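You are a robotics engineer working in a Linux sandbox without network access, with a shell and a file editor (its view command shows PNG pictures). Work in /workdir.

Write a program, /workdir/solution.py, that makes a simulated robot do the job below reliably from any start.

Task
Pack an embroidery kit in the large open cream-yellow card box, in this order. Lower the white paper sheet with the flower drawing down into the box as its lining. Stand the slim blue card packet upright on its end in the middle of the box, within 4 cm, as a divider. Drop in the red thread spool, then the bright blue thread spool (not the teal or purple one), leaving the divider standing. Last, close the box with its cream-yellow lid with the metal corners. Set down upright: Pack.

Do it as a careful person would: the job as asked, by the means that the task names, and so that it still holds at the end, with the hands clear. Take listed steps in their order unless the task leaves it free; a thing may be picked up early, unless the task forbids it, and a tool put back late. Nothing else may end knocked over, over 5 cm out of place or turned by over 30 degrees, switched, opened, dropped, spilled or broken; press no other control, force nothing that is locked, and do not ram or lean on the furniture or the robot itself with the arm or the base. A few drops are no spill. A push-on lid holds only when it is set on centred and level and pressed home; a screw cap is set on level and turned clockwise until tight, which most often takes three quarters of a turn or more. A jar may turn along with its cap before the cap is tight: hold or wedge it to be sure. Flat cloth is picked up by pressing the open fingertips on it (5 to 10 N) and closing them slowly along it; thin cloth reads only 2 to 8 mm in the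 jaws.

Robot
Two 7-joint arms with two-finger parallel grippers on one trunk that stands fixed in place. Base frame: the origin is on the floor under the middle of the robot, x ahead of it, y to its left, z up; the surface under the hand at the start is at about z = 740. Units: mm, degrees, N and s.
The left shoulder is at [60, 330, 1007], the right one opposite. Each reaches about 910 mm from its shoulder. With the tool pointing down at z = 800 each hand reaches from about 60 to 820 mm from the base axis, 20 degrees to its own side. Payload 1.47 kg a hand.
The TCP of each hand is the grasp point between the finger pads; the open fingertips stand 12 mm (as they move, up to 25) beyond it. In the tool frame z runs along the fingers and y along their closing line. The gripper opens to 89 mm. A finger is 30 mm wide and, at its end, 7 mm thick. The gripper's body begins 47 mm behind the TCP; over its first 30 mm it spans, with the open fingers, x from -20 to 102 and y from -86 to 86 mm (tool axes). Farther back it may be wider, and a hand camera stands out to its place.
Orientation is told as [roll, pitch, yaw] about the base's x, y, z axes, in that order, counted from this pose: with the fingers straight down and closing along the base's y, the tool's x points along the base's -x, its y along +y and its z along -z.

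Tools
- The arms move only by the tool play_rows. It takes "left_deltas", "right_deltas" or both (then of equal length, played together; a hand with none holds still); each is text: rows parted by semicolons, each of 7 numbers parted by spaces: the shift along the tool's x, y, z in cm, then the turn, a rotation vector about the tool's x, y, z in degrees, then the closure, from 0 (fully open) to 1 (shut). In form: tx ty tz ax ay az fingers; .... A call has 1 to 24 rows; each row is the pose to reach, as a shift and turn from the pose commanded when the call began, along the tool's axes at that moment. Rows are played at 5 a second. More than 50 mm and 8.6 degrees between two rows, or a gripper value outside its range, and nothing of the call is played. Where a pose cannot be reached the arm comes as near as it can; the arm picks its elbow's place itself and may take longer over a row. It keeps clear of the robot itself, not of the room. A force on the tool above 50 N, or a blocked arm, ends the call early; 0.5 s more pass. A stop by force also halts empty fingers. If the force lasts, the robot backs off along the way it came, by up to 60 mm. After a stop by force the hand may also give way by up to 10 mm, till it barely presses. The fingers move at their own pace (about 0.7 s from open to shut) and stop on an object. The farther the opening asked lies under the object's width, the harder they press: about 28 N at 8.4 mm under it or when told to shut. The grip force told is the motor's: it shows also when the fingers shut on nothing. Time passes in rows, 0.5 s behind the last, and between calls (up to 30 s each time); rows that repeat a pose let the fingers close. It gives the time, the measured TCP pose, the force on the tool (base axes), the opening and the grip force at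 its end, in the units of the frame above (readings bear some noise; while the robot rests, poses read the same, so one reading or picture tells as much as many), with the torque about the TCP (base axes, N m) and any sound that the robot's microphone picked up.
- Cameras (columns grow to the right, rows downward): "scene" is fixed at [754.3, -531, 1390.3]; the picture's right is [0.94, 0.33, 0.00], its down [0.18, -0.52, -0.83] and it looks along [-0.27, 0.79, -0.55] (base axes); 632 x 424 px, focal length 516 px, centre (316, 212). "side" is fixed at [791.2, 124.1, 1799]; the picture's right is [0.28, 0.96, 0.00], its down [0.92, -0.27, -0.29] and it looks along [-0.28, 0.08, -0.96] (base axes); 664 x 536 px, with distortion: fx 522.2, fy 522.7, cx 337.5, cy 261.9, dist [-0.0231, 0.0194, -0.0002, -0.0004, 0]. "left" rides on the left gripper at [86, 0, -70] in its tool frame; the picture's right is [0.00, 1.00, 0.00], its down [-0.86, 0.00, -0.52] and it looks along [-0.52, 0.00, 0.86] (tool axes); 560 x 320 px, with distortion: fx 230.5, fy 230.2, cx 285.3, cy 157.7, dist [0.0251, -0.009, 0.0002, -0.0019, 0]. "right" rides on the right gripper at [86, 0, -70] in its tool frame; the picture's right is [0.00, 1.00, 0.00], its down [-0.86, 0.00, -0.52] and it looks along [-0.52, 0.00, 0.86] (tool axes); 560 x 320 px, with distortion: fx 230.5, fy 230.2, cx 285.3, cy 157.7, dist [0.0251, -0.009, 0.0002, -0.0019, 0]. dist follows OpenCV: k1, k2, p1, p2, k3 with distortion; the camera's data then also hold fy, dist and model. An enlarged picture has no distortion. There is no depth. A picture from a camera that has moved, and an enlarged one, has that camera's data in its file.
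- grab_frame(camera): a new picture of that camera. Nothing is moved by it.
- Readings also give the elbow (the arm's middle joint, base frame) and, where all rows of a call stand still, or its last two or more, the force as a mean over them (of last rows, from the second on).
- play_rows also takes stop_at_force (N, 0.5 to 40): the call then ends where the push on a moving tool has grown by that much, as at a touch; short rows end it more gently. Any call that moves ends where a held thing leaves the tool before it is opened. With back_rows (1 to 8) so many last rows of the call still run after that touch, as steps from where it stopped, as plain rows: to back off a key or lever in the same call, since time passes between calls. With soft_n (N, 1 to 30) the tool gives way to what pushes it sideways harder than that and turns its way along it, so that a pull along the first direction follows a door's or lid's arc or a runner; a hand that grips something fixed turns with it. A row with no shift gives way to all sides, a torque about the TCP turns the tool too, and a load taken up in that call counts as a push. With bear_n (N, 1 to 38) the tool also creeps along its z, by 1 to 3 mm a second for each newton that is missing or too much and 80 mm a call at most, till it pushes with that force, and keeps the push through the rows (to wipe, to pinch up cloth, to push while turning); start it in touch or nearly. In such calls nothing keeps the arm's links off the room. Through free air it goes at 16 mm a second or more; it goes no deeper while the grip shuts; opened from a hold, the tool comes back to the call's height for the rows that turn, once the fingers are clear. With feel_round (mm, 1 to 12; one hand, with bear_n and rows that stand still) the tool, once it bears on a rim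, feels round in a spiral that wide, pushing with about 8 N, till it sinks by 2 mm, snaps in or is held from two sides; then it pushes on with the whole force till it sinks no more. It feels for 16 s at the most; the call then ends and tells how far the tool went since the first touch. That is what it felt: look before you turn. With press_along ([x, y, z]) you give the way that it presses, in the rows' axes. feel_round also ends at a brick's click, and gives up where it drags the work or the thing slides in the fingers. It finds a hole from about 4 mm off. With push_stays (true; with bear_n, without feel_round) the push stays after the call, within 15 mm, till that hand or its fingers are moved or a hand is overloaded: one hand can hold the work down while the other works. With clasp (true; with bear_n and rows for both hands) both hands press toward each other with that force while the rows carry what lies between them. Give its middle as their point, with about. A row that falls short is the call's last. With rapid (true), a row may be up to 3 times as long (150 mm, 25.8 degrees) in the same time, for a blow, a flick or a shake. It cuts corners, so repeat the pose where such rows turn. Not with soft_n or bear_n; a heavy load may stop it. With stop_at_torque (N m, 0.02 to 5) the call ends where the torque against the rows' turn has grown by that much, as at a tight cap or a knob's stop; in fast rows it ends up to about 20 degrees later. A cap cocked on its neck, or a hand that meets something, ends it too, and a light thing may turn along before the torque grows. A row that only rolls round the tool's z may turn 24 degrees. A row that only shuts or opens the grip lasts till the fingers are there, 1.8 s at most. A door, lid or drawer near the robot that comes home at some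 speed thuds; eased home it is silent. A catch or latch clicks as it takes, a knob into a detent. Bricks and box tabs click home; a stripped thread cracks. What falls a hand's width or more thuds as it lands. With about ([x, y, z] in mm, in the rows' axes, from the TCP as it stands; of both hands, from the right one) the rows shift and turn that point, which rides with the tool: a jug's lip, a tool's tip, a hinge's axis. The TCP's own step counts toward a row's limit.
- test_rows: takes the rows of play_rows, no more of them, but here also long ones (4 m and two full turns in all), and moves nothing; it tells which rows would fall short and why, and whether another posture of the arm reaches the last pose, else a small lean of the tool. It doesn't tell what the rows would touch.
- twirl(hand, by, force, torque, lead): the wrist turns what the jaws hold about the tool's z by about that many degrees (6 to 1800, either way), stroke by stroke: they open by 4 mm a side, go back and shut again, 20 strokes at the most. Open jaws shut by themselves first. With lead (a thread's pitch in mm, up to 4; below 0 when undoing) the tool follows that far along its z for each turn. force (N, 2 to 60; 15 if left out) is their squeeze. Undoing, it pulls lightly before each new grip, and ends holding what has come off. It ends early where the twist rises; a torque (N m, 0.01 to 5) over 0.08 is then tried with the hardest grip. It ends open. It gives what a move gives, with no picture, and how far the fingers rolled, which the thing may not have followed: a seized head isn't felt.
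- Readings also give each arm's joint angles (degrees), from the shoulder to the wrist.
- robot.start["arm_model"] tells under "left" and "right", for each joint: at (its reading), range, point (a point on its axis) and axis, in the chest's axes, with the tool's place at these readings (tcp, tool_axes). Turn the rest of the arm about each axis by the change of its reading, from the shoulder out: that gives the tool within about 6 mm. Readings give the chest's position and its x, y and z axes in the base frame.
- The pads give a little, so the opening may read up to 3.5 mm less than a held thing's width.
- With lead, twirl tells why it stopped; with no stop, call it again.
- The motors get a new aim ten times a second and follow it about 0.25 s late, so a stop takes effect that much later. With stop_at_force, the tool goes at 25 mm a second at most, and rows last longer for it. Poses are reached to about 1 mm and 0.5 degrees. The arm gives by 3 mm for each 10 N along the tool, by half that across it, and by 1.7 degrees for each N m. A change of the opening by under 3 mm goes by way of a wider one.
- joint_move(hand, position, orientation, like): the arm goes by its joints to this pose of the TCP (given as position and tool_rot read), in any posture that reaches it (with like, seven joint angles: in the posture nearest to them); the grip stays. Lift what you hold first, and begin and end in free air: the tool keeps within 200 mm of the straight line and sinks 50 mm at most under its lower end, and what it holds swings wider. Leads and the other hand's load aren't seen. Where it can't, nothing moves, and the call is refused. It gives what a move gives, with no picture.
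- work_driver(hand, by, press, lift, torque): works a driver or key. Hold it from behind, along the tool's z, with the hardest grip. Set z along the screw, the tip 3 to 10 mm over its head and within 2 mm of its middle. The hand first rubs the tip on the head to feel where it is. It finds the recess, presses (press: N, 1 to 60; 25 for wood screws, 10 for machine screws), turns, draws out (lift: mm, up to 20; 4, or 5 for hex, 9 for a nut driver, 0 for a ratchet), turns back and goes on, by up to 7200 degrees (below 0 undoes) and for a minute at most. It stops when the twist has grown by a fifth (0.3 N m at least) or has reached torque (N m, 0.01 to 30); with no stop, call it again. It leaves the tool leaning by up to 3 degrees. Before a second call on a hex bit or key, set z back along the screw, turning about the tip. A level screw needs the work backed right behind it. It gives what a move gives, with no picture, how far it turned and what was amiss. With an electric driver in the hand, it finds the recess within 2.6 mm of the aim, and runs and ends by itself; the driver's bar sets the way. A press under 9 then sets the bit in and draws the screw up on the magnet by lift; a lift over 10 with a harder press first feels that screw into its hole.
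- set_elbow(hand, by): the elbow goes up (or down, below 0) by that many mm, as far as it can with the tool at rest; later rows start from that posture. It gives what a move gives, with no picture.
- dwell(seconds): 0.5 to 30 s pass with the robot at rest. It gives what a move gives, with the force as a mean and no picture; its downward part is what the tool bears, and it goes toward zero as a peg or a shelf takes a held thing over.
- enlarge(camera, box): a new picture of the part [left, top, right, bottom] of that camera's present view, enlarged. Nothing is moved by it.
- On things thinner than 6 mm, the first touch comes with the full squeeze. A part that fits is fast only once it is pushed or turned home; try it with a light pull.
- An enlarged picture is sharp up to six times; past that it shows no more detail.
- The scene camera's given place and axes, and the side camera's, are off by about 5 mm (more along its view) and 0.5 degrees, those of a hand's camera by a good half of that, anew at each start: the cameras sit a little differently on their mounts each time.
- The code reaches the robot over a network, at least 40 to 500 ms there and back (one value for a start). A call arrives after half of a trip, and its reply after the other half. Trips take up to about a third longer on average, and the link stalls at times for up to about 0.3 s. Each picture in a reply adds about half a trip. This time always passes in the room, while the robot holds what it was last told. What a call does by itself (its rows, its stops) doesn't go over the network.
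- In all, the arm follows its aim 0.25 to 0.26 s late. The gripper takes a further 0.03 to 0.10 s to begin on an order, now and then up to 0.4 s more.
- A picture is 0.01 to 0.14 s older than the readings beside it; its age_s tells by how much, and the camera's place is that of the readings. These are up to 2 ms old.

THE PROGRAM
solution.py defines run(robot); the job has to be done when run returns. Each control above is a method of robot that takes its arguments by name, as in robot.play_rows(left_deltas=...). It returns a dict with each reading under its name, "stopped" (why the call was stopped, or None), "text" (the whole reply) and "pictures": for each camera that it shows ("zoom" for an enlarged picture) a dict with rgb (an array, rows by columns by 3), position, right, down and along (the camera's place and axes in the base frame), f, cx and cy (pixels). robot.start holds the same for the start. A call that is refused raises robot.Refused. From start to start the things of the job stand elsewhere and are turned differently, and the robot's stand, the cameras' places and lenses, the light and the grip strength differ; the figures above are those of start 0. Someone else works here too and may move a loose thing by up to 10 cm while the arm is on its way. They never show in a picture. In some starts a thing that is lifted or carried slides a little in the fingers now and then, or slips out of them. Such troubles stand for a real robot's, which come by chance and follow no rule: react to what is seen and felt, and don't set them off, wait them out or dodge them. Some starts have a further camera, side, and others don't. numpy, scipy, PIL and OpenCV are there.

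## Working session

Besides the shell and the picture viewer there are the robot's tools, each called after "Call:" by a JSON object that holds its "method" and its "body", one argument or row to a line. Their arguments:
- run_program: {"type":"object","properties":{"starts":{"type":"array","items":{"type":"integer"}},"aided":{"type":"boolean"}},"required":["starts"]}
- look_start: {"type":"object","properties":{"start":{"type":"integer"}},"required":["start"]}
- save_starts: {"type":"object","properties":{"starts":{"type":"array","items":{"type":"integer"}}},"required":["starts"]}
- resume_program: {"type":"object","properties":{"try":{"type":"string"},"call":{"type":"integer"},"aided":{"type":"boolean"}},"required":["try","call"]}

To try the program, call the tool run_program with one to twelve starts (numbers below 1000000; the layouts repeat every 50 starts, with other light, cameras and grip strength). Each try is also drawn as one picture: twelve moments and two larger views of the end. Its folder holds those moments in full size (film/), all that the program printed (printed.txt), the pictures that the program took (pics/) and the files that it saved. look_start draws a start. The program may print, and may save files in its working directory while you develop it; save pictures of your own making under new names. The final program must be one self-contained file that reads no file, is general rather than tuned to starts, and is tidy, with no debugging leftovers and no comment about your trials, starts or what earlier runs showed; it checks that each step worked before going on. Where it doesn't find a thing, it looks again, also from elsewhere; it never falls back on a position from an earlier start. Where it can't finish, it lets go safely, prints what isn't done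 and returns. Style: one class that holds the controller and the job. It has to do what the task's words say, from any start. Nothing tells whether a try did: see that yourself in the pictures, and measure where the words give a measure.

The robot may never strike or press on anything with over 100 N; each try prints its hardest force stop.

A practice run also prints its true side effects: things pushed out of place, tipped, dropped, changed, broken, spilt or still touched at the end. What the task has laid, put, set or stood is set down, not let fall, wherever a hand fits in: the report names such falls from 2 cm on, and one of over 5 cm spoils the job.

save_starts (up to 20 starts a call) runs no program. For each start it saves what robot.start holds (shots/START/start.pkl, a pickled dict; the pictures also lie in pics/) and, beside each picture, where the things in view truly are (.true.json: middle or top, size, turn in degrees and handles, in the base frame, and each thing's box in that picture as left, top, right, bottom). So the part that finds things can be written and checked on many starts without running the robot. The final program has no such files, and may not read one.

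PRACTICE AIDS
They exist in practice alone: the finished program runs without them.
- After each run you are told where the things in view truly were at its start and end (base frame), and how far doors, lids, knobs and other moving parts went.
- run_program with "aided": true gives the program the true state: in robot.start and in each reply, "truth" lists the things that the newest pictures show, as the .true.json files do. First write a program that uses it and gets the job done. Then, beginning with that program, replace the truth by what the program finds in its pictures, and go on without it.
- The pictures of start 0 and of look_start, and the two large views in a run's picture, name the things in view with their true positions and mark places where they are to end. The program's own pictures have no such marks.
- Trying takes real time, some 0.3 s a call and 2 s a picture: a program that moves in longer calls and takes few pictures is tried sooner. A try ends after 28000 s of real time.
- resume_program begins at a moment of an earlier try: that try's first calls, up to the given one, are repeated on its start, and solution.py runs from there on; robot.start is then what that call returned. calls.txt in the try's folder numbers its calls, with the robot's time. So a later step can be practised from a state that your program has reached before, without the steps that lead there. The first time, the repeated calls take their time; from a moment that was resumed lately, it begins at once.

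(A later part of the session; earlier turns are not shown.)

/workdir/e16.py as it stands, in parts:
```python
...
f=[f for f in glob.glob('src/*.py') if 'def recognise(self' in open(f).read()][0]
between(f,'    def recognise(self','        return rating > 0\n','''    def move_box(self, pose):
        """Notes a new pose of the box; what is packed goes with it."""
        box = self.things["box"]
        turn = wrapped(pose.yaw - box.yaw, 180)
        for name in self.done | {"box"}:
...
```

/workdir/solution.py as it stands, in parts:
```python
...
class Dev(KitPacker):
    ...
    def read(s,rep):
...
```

```bash
cd /workdir && cat src/*.py > solution.py && cp solution.py final_v2.py && cp -r src src_v8 && python - <<'E'
import ast,re
s=open('solution.py').read(); t=ast.parse(s)
print(len(s.split('\n')),'lines; classes',[n.name for n in t.body if isinstance(n,ast.ClassDef)])
print('suspicious:',re.findall(r'truth|open\(|pickle|debug|TODO|imwrite|trial|start \d',s))
defs=[n.name for n in ast.walk(t) if isinstance(n,ast.FunctionDef)]
print('unused defs:',[d for d in defs if len(re.findall(r'\b'+d+r'\b',s))<2])
consts=re.findall(r'^    ([A-Z_]+) =',s,re.M); print('unused consts:',[c for c in consts if len(re.findall(r'\b'+c+r'\b',s))<2])
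attrs=set(re.findall(r'self\.([a-z_]+) =',s)); print('unused attrs:',[a for a in attrs if len(re.findall(r'self\.'+a+r'\b',s))<2])
print('prints:',re.findall(r'print\(.*',s))
E
awk 'length>120' solution.py | wc -l; python -m pyflakes solution.py 2>&1 | head -3
```

```text
1395 lines; classes ['KitPacker']
suspicious: []
unused defs: ['run', '__init__']
unused consts: []
unused attrs: []
prints: ['print("Setback: %s." % trouble)', 'print("Not done: %s." % ", ".join(self.pending()))', 'print("The kit is packed and the box is closed.")']
0
python3.13: No module named pyflakes
```

Call:
{"method": "run_program", "body": {
  "starts": [40,41,42,43,44,45,46,47,48,49]
}}

```text
start 40: the program ran to its end; ended at 301 s after 150 calls; force stops 0; side effects: none; picture: runs/069_start40/film.png
truly, at the start (base frame, mm): pattern sheet middle [430.0, 200.0, 740.0]; cream storage box middle [713.0, 95.0, 802.0], turned 179.0 degrees; bead pack middle [635.0, 306.0, 795.0], turned -151.0 degrees; cream storage box top [713.0, 95.0, 744.0], turned 179.0 degrees; thread spool middle [400.0, 350.0, 755.0], turned -105.0 degrees; thread spool middle [400.0, 430.0, 755.0], turned -105.0 degrees; cream storage box lid middle [380.0, -100.0, 835.0], turned 0.0 degrees; archive box lid middle [380.0, -100.0, 806.0], turned 0.0 degrees; archive box middle [380.0, -100.0, 778.0], turned 0.0 degrees
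truly, at the end (base frame, mm): pattern sheet middle [708.0, 98.0, 754.0]; cream storage box middle [722.0, 101.0, 802.0], turned 179.0 degrees; bead pack middle [720.0, 83.0, 799.0], turned 18.0 degrees; cream storage box top [722.0, 101.0, 744.0], turned 179.0 degrees; thread spool middle [716.0, 191.0, 759.0], turned -15.0 degrees; thread spool middle [688.0, 22.0, 759.0], turned 0.0 degrees; cream storage box lid middle [721.0, 101.0, 851.0], turned -1.0 degrees; lint roller middle [560.0, 610.0, 766.0], turned -85.0 degrees; sponge middle [650.0, 560.0, 756.0]
truly, parts that move: teal iron dial turns from 0 (shut) to 270 (open) degrees: 0 at the start, 0 to 0 on the way, 0 at the end
The kit is packed and the box is closed.

start 41: the program ran to its end; ended at 340 s after 168 calls; force stops 0; side effects: none; picture: runs/069_start41/film.png
truly, at the start (base frame, mm): pattern sheet middle [480.0, 250.0, 740.0]; cream storage box middle [758.0, 174.0, 802.0], turned 8.0 degrees; bead pack middle [566.0, 325.0, 795.0], turned 56.0 degrees; cream storage box top [758.0, 174.0, 744.0], turned 8.0 degrees; thread spool middle [450.0, 400.0, 755.0], turned -105.0 degrees; thread spool middle [450.0, 480.0, 755.0], turned -105.0 degrees; cream storage box lid middle [430.0, -50.0, 835.0], turned 0.0 degrees; archive box lid middle [430.0, -50.0, 806.0], turned 0.0 degrees; archive box middle [430.0, -50.0, 778.0], turned 0.0 degrees
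truly, at the end (base frame, mm): pattern sheet middle [775.0, 179.0, 747.0]; cream storage box middle [768.0, 182.0, 802.0], turned 8.0 degrees; bead pack middle [766.0, 193.0, 799.0], turned 8.0 degrees; cream storage box top [768.0, 182.0, 744.0], turned 8.0 degrees; thread spool middle [728.0, 257.0, 759.0], turned -7.0 degrees; thread spool middle [690.0, 89.0, 759.0], turned -158.0 degrees; cream storage box lid middle [768.0, 182.0, 851.0], turned 8.0 degrees; lint roller middle [610.0, 660.0, 766.0], turned -85.0 degrees
truly, parts that move: teal iron dial turns from 0 (shut) to 270 (open) degrees: 0 at the start, 0 to 0 on the way, 0 at the end
The kit is packed and the box is closed.

start 42: the program ran to its end; ended at 301 s after 154 calls; force stops 0; side effects: none; picture: runs/069_start42/film.png
truly, at the start (base frame, mm): pattern sheet middle [480.0, 250.0, 740.0]; cream storage box middle [740.0, 170.0, 802.0], turned 0.0 degrees; bead pack middle [594.0, 239.0, 795.0], turned 98.0 degrees; cream storage box top [740.0, 170.0, 744.0], turned 0.0 degrees; thread spool middle [450.0, 400.0, 755.0], turned -105.0 degrees; thread spool middle [450.0, 480.0, 755.0], turned -105.0 degrees; cream storage box lid middle [430.0, -50.0, 835.0], turned 0.0 degrees; archive box lid middle [430.0, -50.0, 806.0], turned 0.0 degrees; archive box middle [430.0, -50.0, 778.0], turned 0.0 degrees
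truly, at the end (base frame, mm): pattern sheet middle [735.0, 180.0, 748.0]; cream storage box middle [749.0, 178.0, 802.0], turned 0.0 degrees; bead pack middle [747.0, 164.0, 799.0], turned 80.0 degrees; cream storage box top [749.0, 178.0, 744.0], turned 0.0 degrees; thread spool middle [687.0, 113.0, 759.0], turned 90.0 degrees; thread spool middle [751.0, 282.0, 759.0], turned -13.0 degrees; cream storage box lid middle [749.0, 179.0, 851.0], turned 0.0 degrees; lint roller middle [610.0, 660.0, 766.0], turned -85.0 degrees
truly, parts that move: teal iron dial turns from 0 (shut) to 270 (open) degrees: 0 at the start, 0 to 0 on the way, 0 at the end
The kit is packed and the box is closed.

start 43: the program ran to its end; ended at 298 s after 151 calls; force stops 0; side effects: none; picture: runs/069_start43/film.png
truly, at the start (base frame, mm): pattern sheet middle [430.0, 250.0, 740.0]; cream storage box middle [705.0, 148.0, 802.0], turned 10.0 degrees; bead pack middle [660.0, 479.0, 795.0], turned -80.0 degrees; cream storage box top [705.0, 148.0, 744.0], turned 10.0 degrees; thread spool middle [400.0, 400.0, 755.0], turned -105.0 degrees; thread spool middle [400.0, 480.0, 755.0], turned -105.0 degrees; cream storage box lid middle [380.0, -50.0, 835.0], turned 0.0 degrees; archive box lid middle [380.0, -50.0, 806.0], turned 0.0 degrees; archive box middle [380.0, -50.0, 778.0], turned 0.0 degrees
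truly, at the end (base frame, mm): pattern sheet middle [700.0, 156.0, 748.0]; cream storage box middle [714.0, 156.0, 802.0], turned 10.0 degrees; bead pack middle [718.0, 141.0, 799.0], turned 9.0 degrees; cream storage box top [714.0, 156.0, 744.0], turned 10.0 degrees; thread spool middle [704.0, 247.0, 759.0], turned -169.0 degrees; thread spool middle [733.0, 58.0, 759.0], turned 10.0 degrees; cream storage box lid middle [714.0, 157.0, 851.0], turned 10.0 degrees; lint roller middle [560.0, 660.0, 766.0], turned -85.0 degrees
truly, parts that move: teal iron dial turns from 0 (shut) to 270 (open) degrees: 0 at the start, 0 to 0 on the way, 0 at the end
The kit is packed and the box is closed.

start 44: the program ran to its end; ended at 312 s after 162 calls; force stops 0; side effects: none; picture: runs/069_start44/film.png
truly, at the start (base frame, mm): pattern sheet middle [380.0, 200.0, 740.0]; cream storage box middle [629.0, 118.0, 802.0], turned 169.0 degrees; bead pack middle [521.0, 380.0, 795.0], turned 77.0 degrees; cream storage box top [629.0, 118.0, 744.0], turned 169.0 degrees; thread spool middle [350.0, 350.0, 755.0], turned -105.0 degrees; thread spool middle [350.0, 430.0, 755.0], turned -105.0 degrees; cream storage box lid middle [330.0, -100.0, 835.0], turned 0.0 degrees; archive box lid middle [330.0, -100.0, 806.0], turned 0.0 degrees; archive box middle [330.0, -100.0, 778.0], turned 0.0 degrees
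truly, at the end (base frame, mm): pattern sheet middle [624.0, 127.0, 748.0]; cream storage box middle [640.0, 123.0, 802.0], turned 169.0 degrees; bead pack middle [630.0, 111.0, 799.0], turned -16.0 degrees; cream storage box top [640.0, 123.0, 744.0], turned 169.0 degrees; thread spool middle [624.0, 46.0, 759.0], turned -12.0 degrees; thread spool middle [655.0, 211.0, 759.0], turned -10.0 degrees; cream storage box lid middle [640.0, 123.0, 851.0], turned -11.0 degrees; lint roller middle [510.0, 610.0, 766.0], turned -85.0 degrees; sponge middle [600.0, 560.0, 756.0]; linen square middle [643.0, -323.0, 753.0]; wool pressing mat middle [640.0, -320.0, 746.0], turned -90.0 degrees
truly, parts that move: teal iron dial turns from 0 (shut) to 270 (open) degrees: 0 at the start, 0 to 0 on the way, 0 at the end
The kit is packed and the box is closed.

start 45: the program ran to its end; ended at 310 s after 156 calls; force stops 0; side effects: none; picture: runs/069_start45/film.png
truly, at the start (base frame, mm): pattern sheet middle [430.0, 200.0, 740.0]; cream storage box middle [690.0, 120.0, 802.0], turned 0.0 degrees; bead pack middle [619.0, 414.0, 795.0], turned -153.0 degrees; cream storage box top [690.0, 120.0, 744.0], turned 0.0 degrees; thread spool middle [400.0, 350.0, 755.0], turned -105.0 degrees; thread spool middle [400.0, 430.0, 755.0], turned -105.0 degrees; cream storage box lid middle [380.0, -100.0, 835.0], turned 0.0 degrees; archive box lid middle [380.0, -100.0, 806.0], turned 0.0 degrees; archive box middle [380.0, -100.0, 778.0], turned 0.0 degrees; lint roller middle [560.0, 610.0, 766.0], turned -85.0 degrees
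truly, at the end (base frame, mm): pattern sheet middle [685.0, 129.0, 748.0]; cream storage box middle [699.0, 128.0, 802.0], turned 0.0 degrees; bead pack middle [698.0, 111.0, 799.0], turned 180.0 degrees; cream storage box top [699.0, 128.0, 744.0], turned 0.0 degrees; thread spool middle [700.0, 22.0, 759.0], turned 2.0 degrees; thread spool middle [708.0, 219.0, 759.0], turned -179.0 degrees; cream storage box lid middle [700.0, 128.0, 851.0], turned 0.0 degrees; lint roller middle [560.0, 610.0, 766.0], turned -85.0 degrees; sponge middle [650.0, 560.0, 756.0]
truly, parts that move: teal iron dial turns from 0 (shut) to 270 (open) degrees: 0 at the start, 0 to 0 on the way, 0 at the end
The kit is packed and the box is closed.

start 46: the program ran to its end; ended at 318 s after 153 calls; force stops 0; side effects: none; picture: runs/069_start46/film.png
truly, at the start (base frame, mm): pattern sheet middle [480.0, 250.0, 740.0]; cream storage box middle [732.0, 197.0, 802.0], turned -92.0 degrees; bead pack middle [542.0, 417.0, 795.0], turned 162.0 degrees; cream storage box top [732.0, 197.0, 744.0], turned -92.0 degrees; thread spool middle [450.0, 400.0, 755.0], turned -105.0 degrees; thread spool middle [450.0, 480.0, 755.0], turned -105.0 degrees; cream storage box lid middle [430.0, -50.0, 835.0], turned 0.0 degrees; archive box lid middle [430.0, -50.0, 806.0], turned 0.0 degrees; archive box middle [430.0, -50.0, 778.0], turned 0.0 degrees; lint roller middle [610.0, 660.0, 766.0], turned -85.0 degrees
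truly, at the end (base frame, mm): pattern sheet middle [737.0, 203.0, 749.0]; cream storage box middle [737.0, 204.0, 802.0], turned -93.0 degrees; bead pack middle [752.0, 203.0, 799.0], turned 118.0 degrees; cream storage box top [737.0, 204.0, 744.0], turned -93.0 degrees; thread spool middle [637.0, 203.0, 759.0], turned -57.0 degrees; thread spool middle [656.0, 175.0, 759.0], turned -50.0 degrees; cream storage box lid middle [737.0, 203.0, 851.0], turned -92.0 degrees; lint roller middle [610.0, 660.0, 766.0], turned -85.0 degrees
truly, parts that move: teal iron dial turns from 0 (shut) to 270 (open) degrees: 0 at the start, 0 to 0 on the way, 0 at the end
The kit is packed and the box is closed.

start 47: the program ran to its end; ended at 314 s after 157 calls; force stops 0; side effects: none; picture: runs/069_start47/film.png
truly, at the start (base frame, mm): pattern sheet middle [380.0, 300.0, 740.0]; cream storage box middle [652.0, 187.0, 802.0], turned -15.0 degrees; bead pack middle [468.0, 494.0, 795.0], turned 102.0 degrees; cream storage box top [652.0, 187.0, 744.0], turned -15.0 degrees; thread spool middle [350.0, 450.0, 755.0], turned -105.0 degrees; thread spool middle [350.0, 530.0, 755.0], turned -105.0 degrees; cream storage box lid middle [330.0, 0.0, 835.0], turned 0.0 degrees; archive box lid middle [330.0, 0.0, 806.0], turned 0.0 degrees; archive box middle [330.0, 0.0, 778.0], turned 0.0 degrees; lint roller middle [510.0, 710.0, 766.0], turned -85.0 degrees
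truly, at the end (base frame, mm): pattern sheet middle [651.0, 196.0, 752.0]; cream storage box middle [661.0, 190.0, 802.0], turned -15.0 degrees; bead pack middle [662.0, 177.0, 799.0], turned 165.0 degrees; cream storage box top [661.0, 190.0, 744.0], turned -15.0 degrees; thread spool middle [641.0, 112.0, 759.0], turned 164.0 degrees; thread spool middle [688.0, 287.0, 759.0], turned -15.0 degrees; cream storage box lid middle [662.0, 191.0, 851.0], turned -15.0 degrees; lint roller middle [510.0, 710.0, 766.0], turned -85.0 degrees
truly, parts that move: teal iron dial turns from 0 (shut) to 270 (open) degrees: 0 at the start, 0 to 0 on the way, 0 at the end
The kit is packed and the box is closed.

start 48: the program ran to its end; ended at 362 s after 162 calls; force stops 0; side effects: none; picture: runs/069_start48/film.png
truly, at the start (base frame, mm): pattern sheet middle [480.0, 200.0, 740.0]; cream storage box middle [711.0, 105.0, 802.0], turned 173.0 degrees; bead pack middle [675.0, 446.0, 795.0], turned -179.0 degrees; cream storage box top [711.0, 105.0, 744.0], turned 173.0 degrees; thread spool middle [450.0, 350.0, 755.0], turned -105.0 degrees; thread spool middle [450.0, 430.0, 755.0], turned -105.0 degrees; cream storage box lid middle [430.0, -100.0, 835.0], turned 0.0 degrees; archive box lid middle [430.0, -100.0, 806.0], turned 0.0 degrees; archive box middle [430.0, -100.0, 778.0], turned 0.0 degrees; lint roller middle [610.0, 610.0, 766.0], turned -85.0 degrees
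truly, at the end (base frame, mm): pattern sheet middle [703.0, 112.0, 748.0]; cream storage box middle [720.0, 110.0, 802.0], turned 172.0 degrees; bead pack middle [719.0, 96.0, 799.0], turned 172.0 degrees; cream storage box top [720.0, 110.0, 744.0], turned 172.0 degrees; thread spool middle [712.0, 206.0, 759.0], turned -23.0 degrees; thread spool middle [705.0, 7.0, 759.0], turned 9.0 degrees; cream storage box lid middle [720.0, 111.0, 851.0], turned -8.0 degrees; lint roller middle [610.0, 610.0, 766.0], turned -85.0 degrees
truly, parts that move: teal iron dial turns from 0 (shut) to 270 (open) degrees: 0 at the start, 0 to 0 on the way, 0 at the end
The kit is packed and the box is closed.

start 49: the program ran to its end; ended at 305 s after 151 calls; force stops 0; side effects: none; picture: runs/069_start49/film.png
truly, at the start (base frame, mm): pattern sheet middle [480.0, 250.0, 740.0]; cream storage box middle [733.0, 195.0, 802.0], turned 89.0 degrees; bead pack middle [575.0, 448.0, 795.0], turned -54.0 degrees; cream storage box top [733.0, 195.0, 744.0], turned 89.0 degrees; thread spool middle [450.0, 400.0, 755.0], turned -105.0 degrees; thread spool middle [450.0, 480.0, 755.0], turned -105.0 degrees; cream storage box lid middle [430.0, -50.0, 835.0], turned 0.0 degrees; archive box lid middle [430.0, -50.0, 806.0], turned 0.0 degrees; archive box middle [430.0, -50.0, 778.0], turned 0.0 degrees
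truly, at the end (base frame, mm): pattern sheet middle [739.0, 199.0, 746.0]; cream storage box middle [737.0, 202.0, 802.0], turned 88.0 degrees; bead pack middle [751.0, 200.0, 799.0], turned -61.0 degrees; cream storage box top [737.0, 202.0, 744.0], turned 88.0 degrees; thread spool middle [644.0, 188.0, 759.0], turned -61.0 degrees; thread spool middle [674.0, 234.0, 764.0], turned -55.0 degrees; cream storage box lid middle [737.0, 202.0, 851.0], turned -92.0 degrees; lint roller middle [610.0, 660.0, 766.0], turned -85.0 degrees
truly, parts that move: teal iron dial turns from 0 (shut) to 270 (open) degrees: 0 at the start, 0 to 0 on the way, 0 at the end
The kit is packed and the box is closed.
```

```bash
cd /workdir && ls runs/069_start41 runs/069_start41/film | tr '\n' ' '; echo; ls runs/069_start41/pics | head -8 | tr '\n' ' '; echo; sed -n '1,3p;24,28p' runs/069_start41/calls.txt | cut -c1-200
python - <<'E'
import numpy as np
D={40:((713,95),(722,101),(720,83)),41:((758,174),(768,182),(766,193)),42:((740,170),(749,178),(747,164)),43:((705,148),(714,156),(718,141)),44:((629,118),(640,123),(630,111)),45:((690,120),(699,128),(698,111)),46:((732,197),(737,204),(752,203)),47:((652,187),(661,190),(662,177)),48:((711,105),(720,110),(719,96)),49:((733,195),(737,202),(751,200))}
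for s,(a,b,p) in D.items(): print(s,'divider off %.0f'%np.hypot(*np.subtract(p,b)),'box moved %.0f'%np.hypot(*np.subtract(a,b)))
E
grep -il "left the tool\|thud" runs/069_*/calls.txt runs/067_start181/calls.txt runs/067_start174/calls.txt; for s in 40 41 42 43 44 45 46 47 48 49; do echo "$s looks $(grep -c grab_frame runs/069_start$s/calls.txt) guarded $(grep -c stop_at_force runs/069_start$s/calls.txt) $(cat runs/069_start$s/printed.txt)"; done
```

```text
runs/069_start41: calls.txt film film.png pics printed.txt solution.py  runs/069_start41/film: 00_0s.png 01_20s.png 02_44s.png 03_72s.png 04_90s.png 05_108s.png 06_137s.png 07_165s.png 08_198s.png 09_235s.png 10_293s.png 11_340s.png 
000_left.json 000_left.png 000_right.json 000_right.png 000_scene.json 000_scene.png 000_side.json 000_side.png 
1 5.4 s play_rows
2 6.7 s play_rows
3 8.3 s play_rows
24 46.6 s play_rows
25 55.7 s play_rows
26 57.4 s play_rows
27 60.4 s play_rows
28 64.3 s play_rows
40 divider off 18 box moved 11
41 divider off 11 box moved 13
42 divider off 14 box moved 12
43 divider off 16 box moved 12
44 divider off 16 box moved 12
45 divider off 17 box moved 12
46 divider off 15 box moved 9
47 divider off 13 box moved 9
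48 divider off 14 box moved 10
49 divider off 14 box moved 8
40 looks 26 guarded 0 The kit is packed and the box is closed.
41 looks 29 guarded 0 The kit is packed and the box is closed.
42 looks 27 guarded 0 The kit is packed and the box is closed.
43 looks 27 guarded 0 The kit is packed and the box is closed.
44 looks 30 guarded 0 The kit is packed and the box is closed.
45 looks 27 guarded 0 The kit is packed and the box is closed.
46 looks 26 guarded 0 The kit is packed and the box is closed.
47 looks 28 guarded 0 The kit is packed and the box is closed.
48 looks 27 guarded 0 The kit is packed and the box is closed.
49 looks 25 guarded 0 The kit is packed and the box is closed.
```

```bash
cd /workdir && ls runs/069_start41/pics | grep png | tr '\n' ' ' | cut -c1-700; cat > f1.py <<'E'
import cv2,glob,numpy as np
def seq(s): return [f for f in sorted(glob.glob('runs/069_start%d/pics/*.png'%s)) if not f.split('/')[-1].startswith('000')]
def tag(f,t,size):
    im=cv2.resize(cv2.imread(f),size,interpolation=cv2.INTER_AREA); cv2.putText(im,t,(3,13),0,0.45,(0,0,255),1); return im
def grid(ims,n,out):
    while len(ims)%n: ims.append(ims[0]*0)
    cv2.imwrite(out,np.vstack([np.hstack(ims[i:i+n]) for i in range(0,len(ims),n)]))
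ims=[]
for s in range(40,50):
    F=seq(s); i=[k for k,f in enumerate(F) if 'right' in f][0]; ims.append(tag(F[i-1],str(s),(420,240)))
grid(ims,4,'final_inside.png')
ims=[]
for s in (41,44,47,48):
    F=seq(s); i=[k for k,f in enumerate(F) if 'right' in f][0]; r=[tag(f,'%d/%d'%(s,k+5),(175,100)) for k,f in enumerate(F[4:i-2])]
    ims+=r+[r[0]*0]*(-len(r)%9)
grid(ims,9,'final_seq.png')
E
python f1.py
```

```text
000_left.png 000_right.png 000_scene.png 000_side.png 007_left.png 009_left.png 014_left.png 017_left.png 021_left.png 025_left.png 038_left.png 049_left.png 052_left.png 063_left.png 067_left.png 072_left.png 077_left.png 085_left.png 097_left.png 100_left.png 109_left.png 120_left.png 123_left.png 132_left.png 142_left.png 144_left.png 147_left.png 150_right.png 156_left.png 157_right.png 198_left.png 200_left.png 202_left.png 
```

View /workdir/final_inside.png

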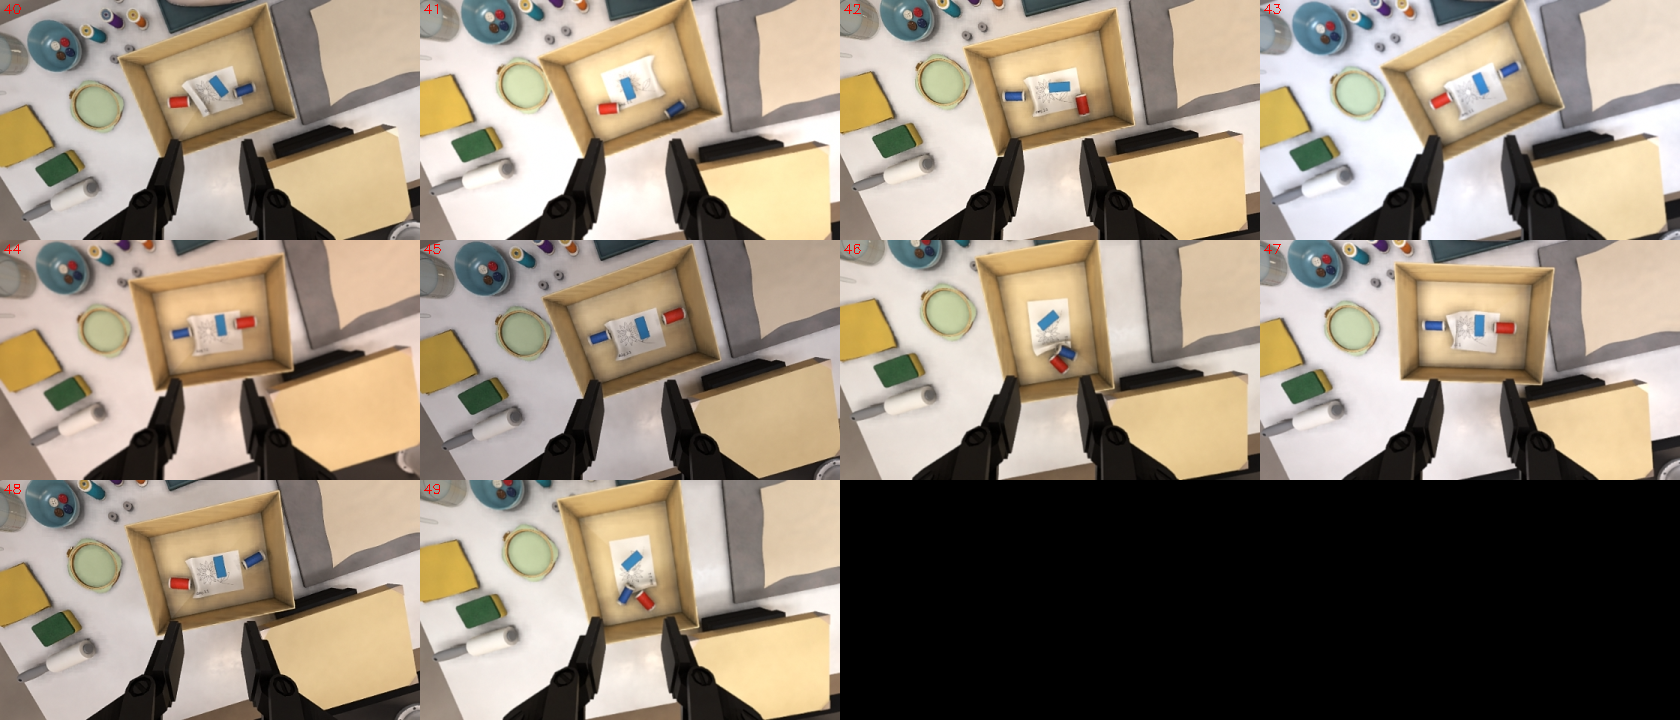

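View /workdir/final_seq.png

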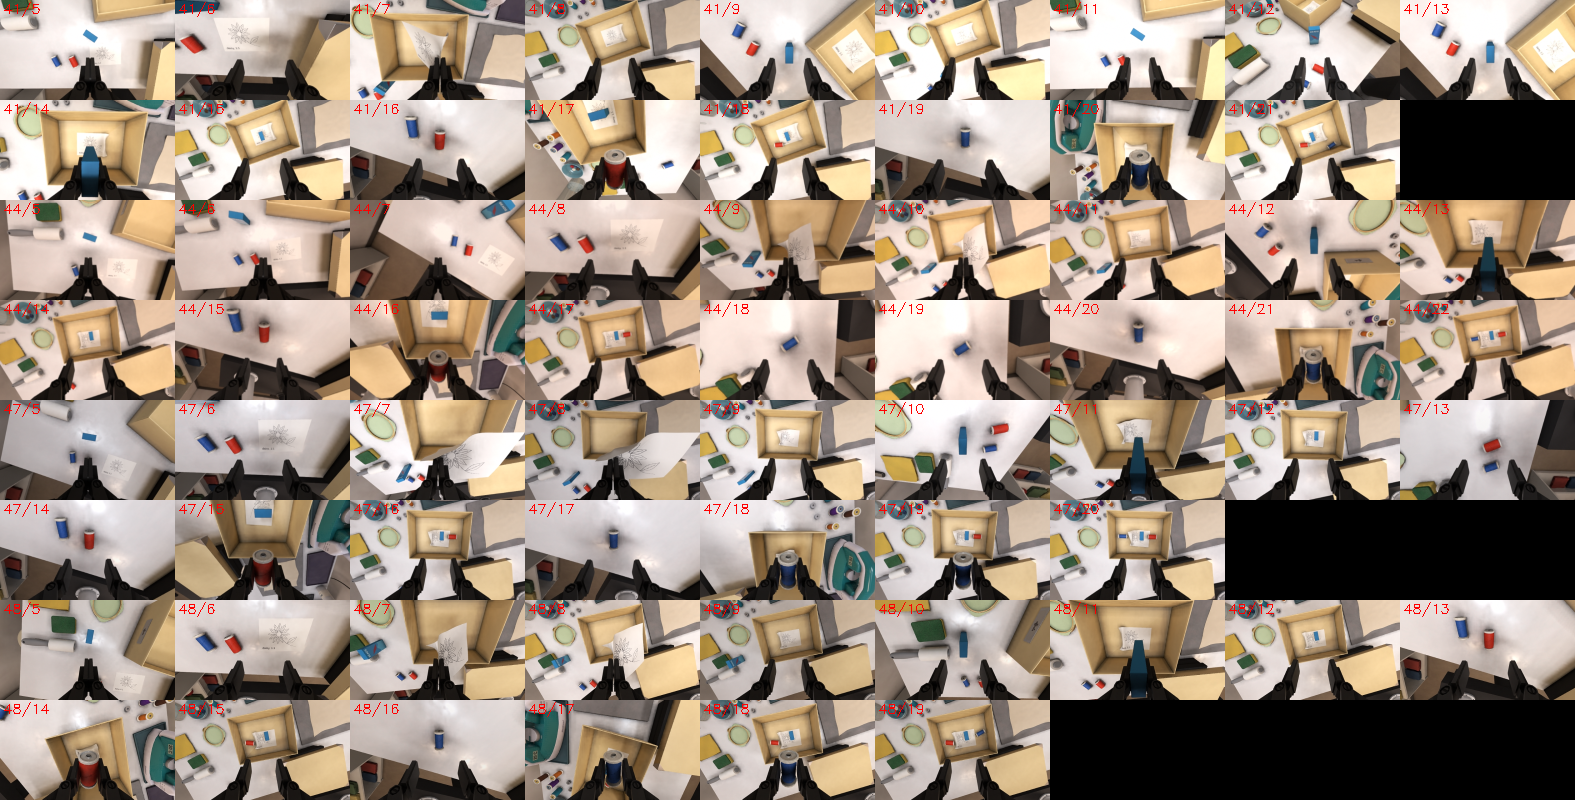

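```bash
cd /workdir && sed -n '39,68p' runs/069_start41/calls.txt | tr '\n' ';'; cat >> f1.py <<'E'
ims=[]
for s in (40,42,43,45,46,49):
    F=seq(s); i=[k for k,f in enumerate(F) if 'right' in f][0]; ims+=[tag(f,'%d/%d'%(s,k+6),(154,88)) for k,f in enumerate(F[5:i-2])]
grid(ims,10,'final_seq2.png')
grid([tag(sorted(glob.glob('runs/069_start%d/film/*'%s))[-1],str(s),(316,212)) for s in range(40,50)],5,'final_end.png')
E
python f1.py; cmp solution.py runs/069_start49/solution.py && echo same
```

```text
39 88.3 s play_rows;40 88.5 s grab_frame;41 89.6 s play_rows;42 94.7 s play_rows;43 96.7 s play_rows;44 97.8 s play_rows;45 100.6 s play_rows;46 102.0 s play_rows;47 104.7 s play_rows;48 104.9 s grab_frame;49 107.9 s play_rows;50 108.7 s play_rows;51 108.9 s grab_frame;52 110.8 s play_rows;53 113.1 s play_rows;54 114.1 s play_rows;55 114.2 s grab_frame;56 116.0 s play_rows;57 119.9 s play_rows;58 121.0 s play_rows;59 121.2 s grab_frame;60 122.3 s play_rows;61 127.0 s play_rows;62 129.3 s play_rows;63 130.3 s play_rows;64 132.6 s play_rows;65 135.3 s play_rows;66 135.4 s grab_frame;67 136.8 s play_rows;68 141.6 s play_rows;same
```

View /workdir/final_seq2.png

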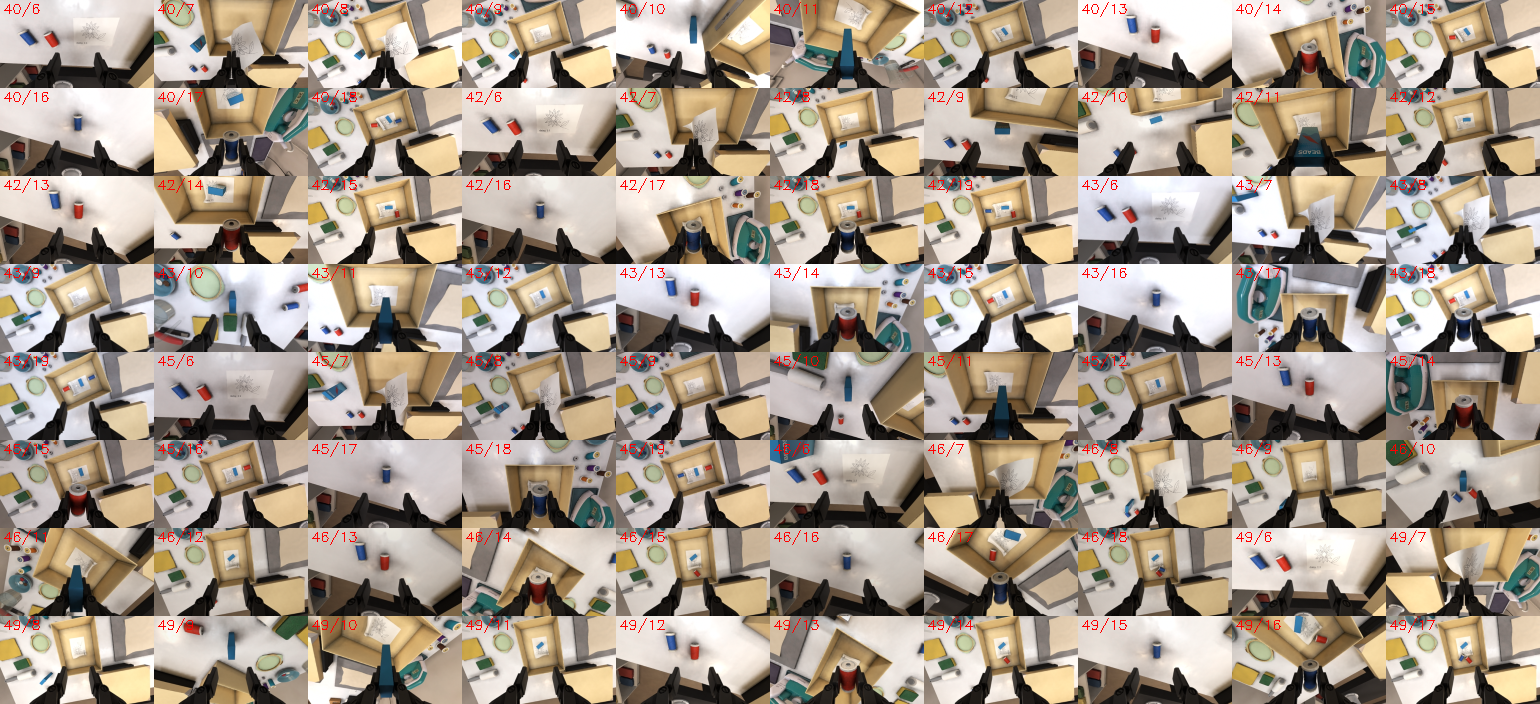

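View /workdir/final_end.png

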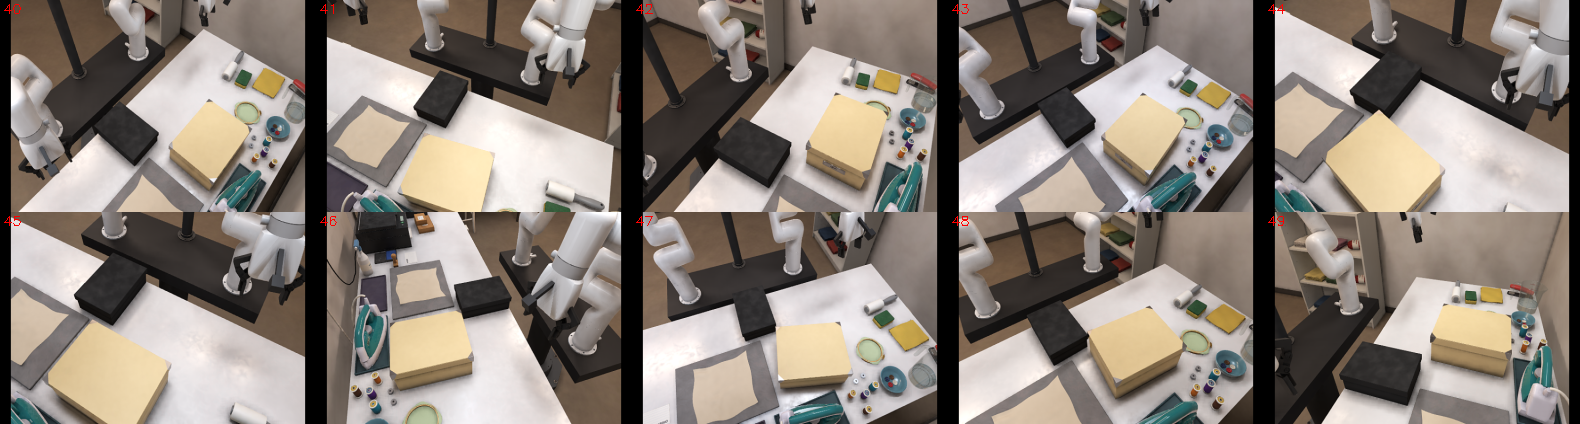

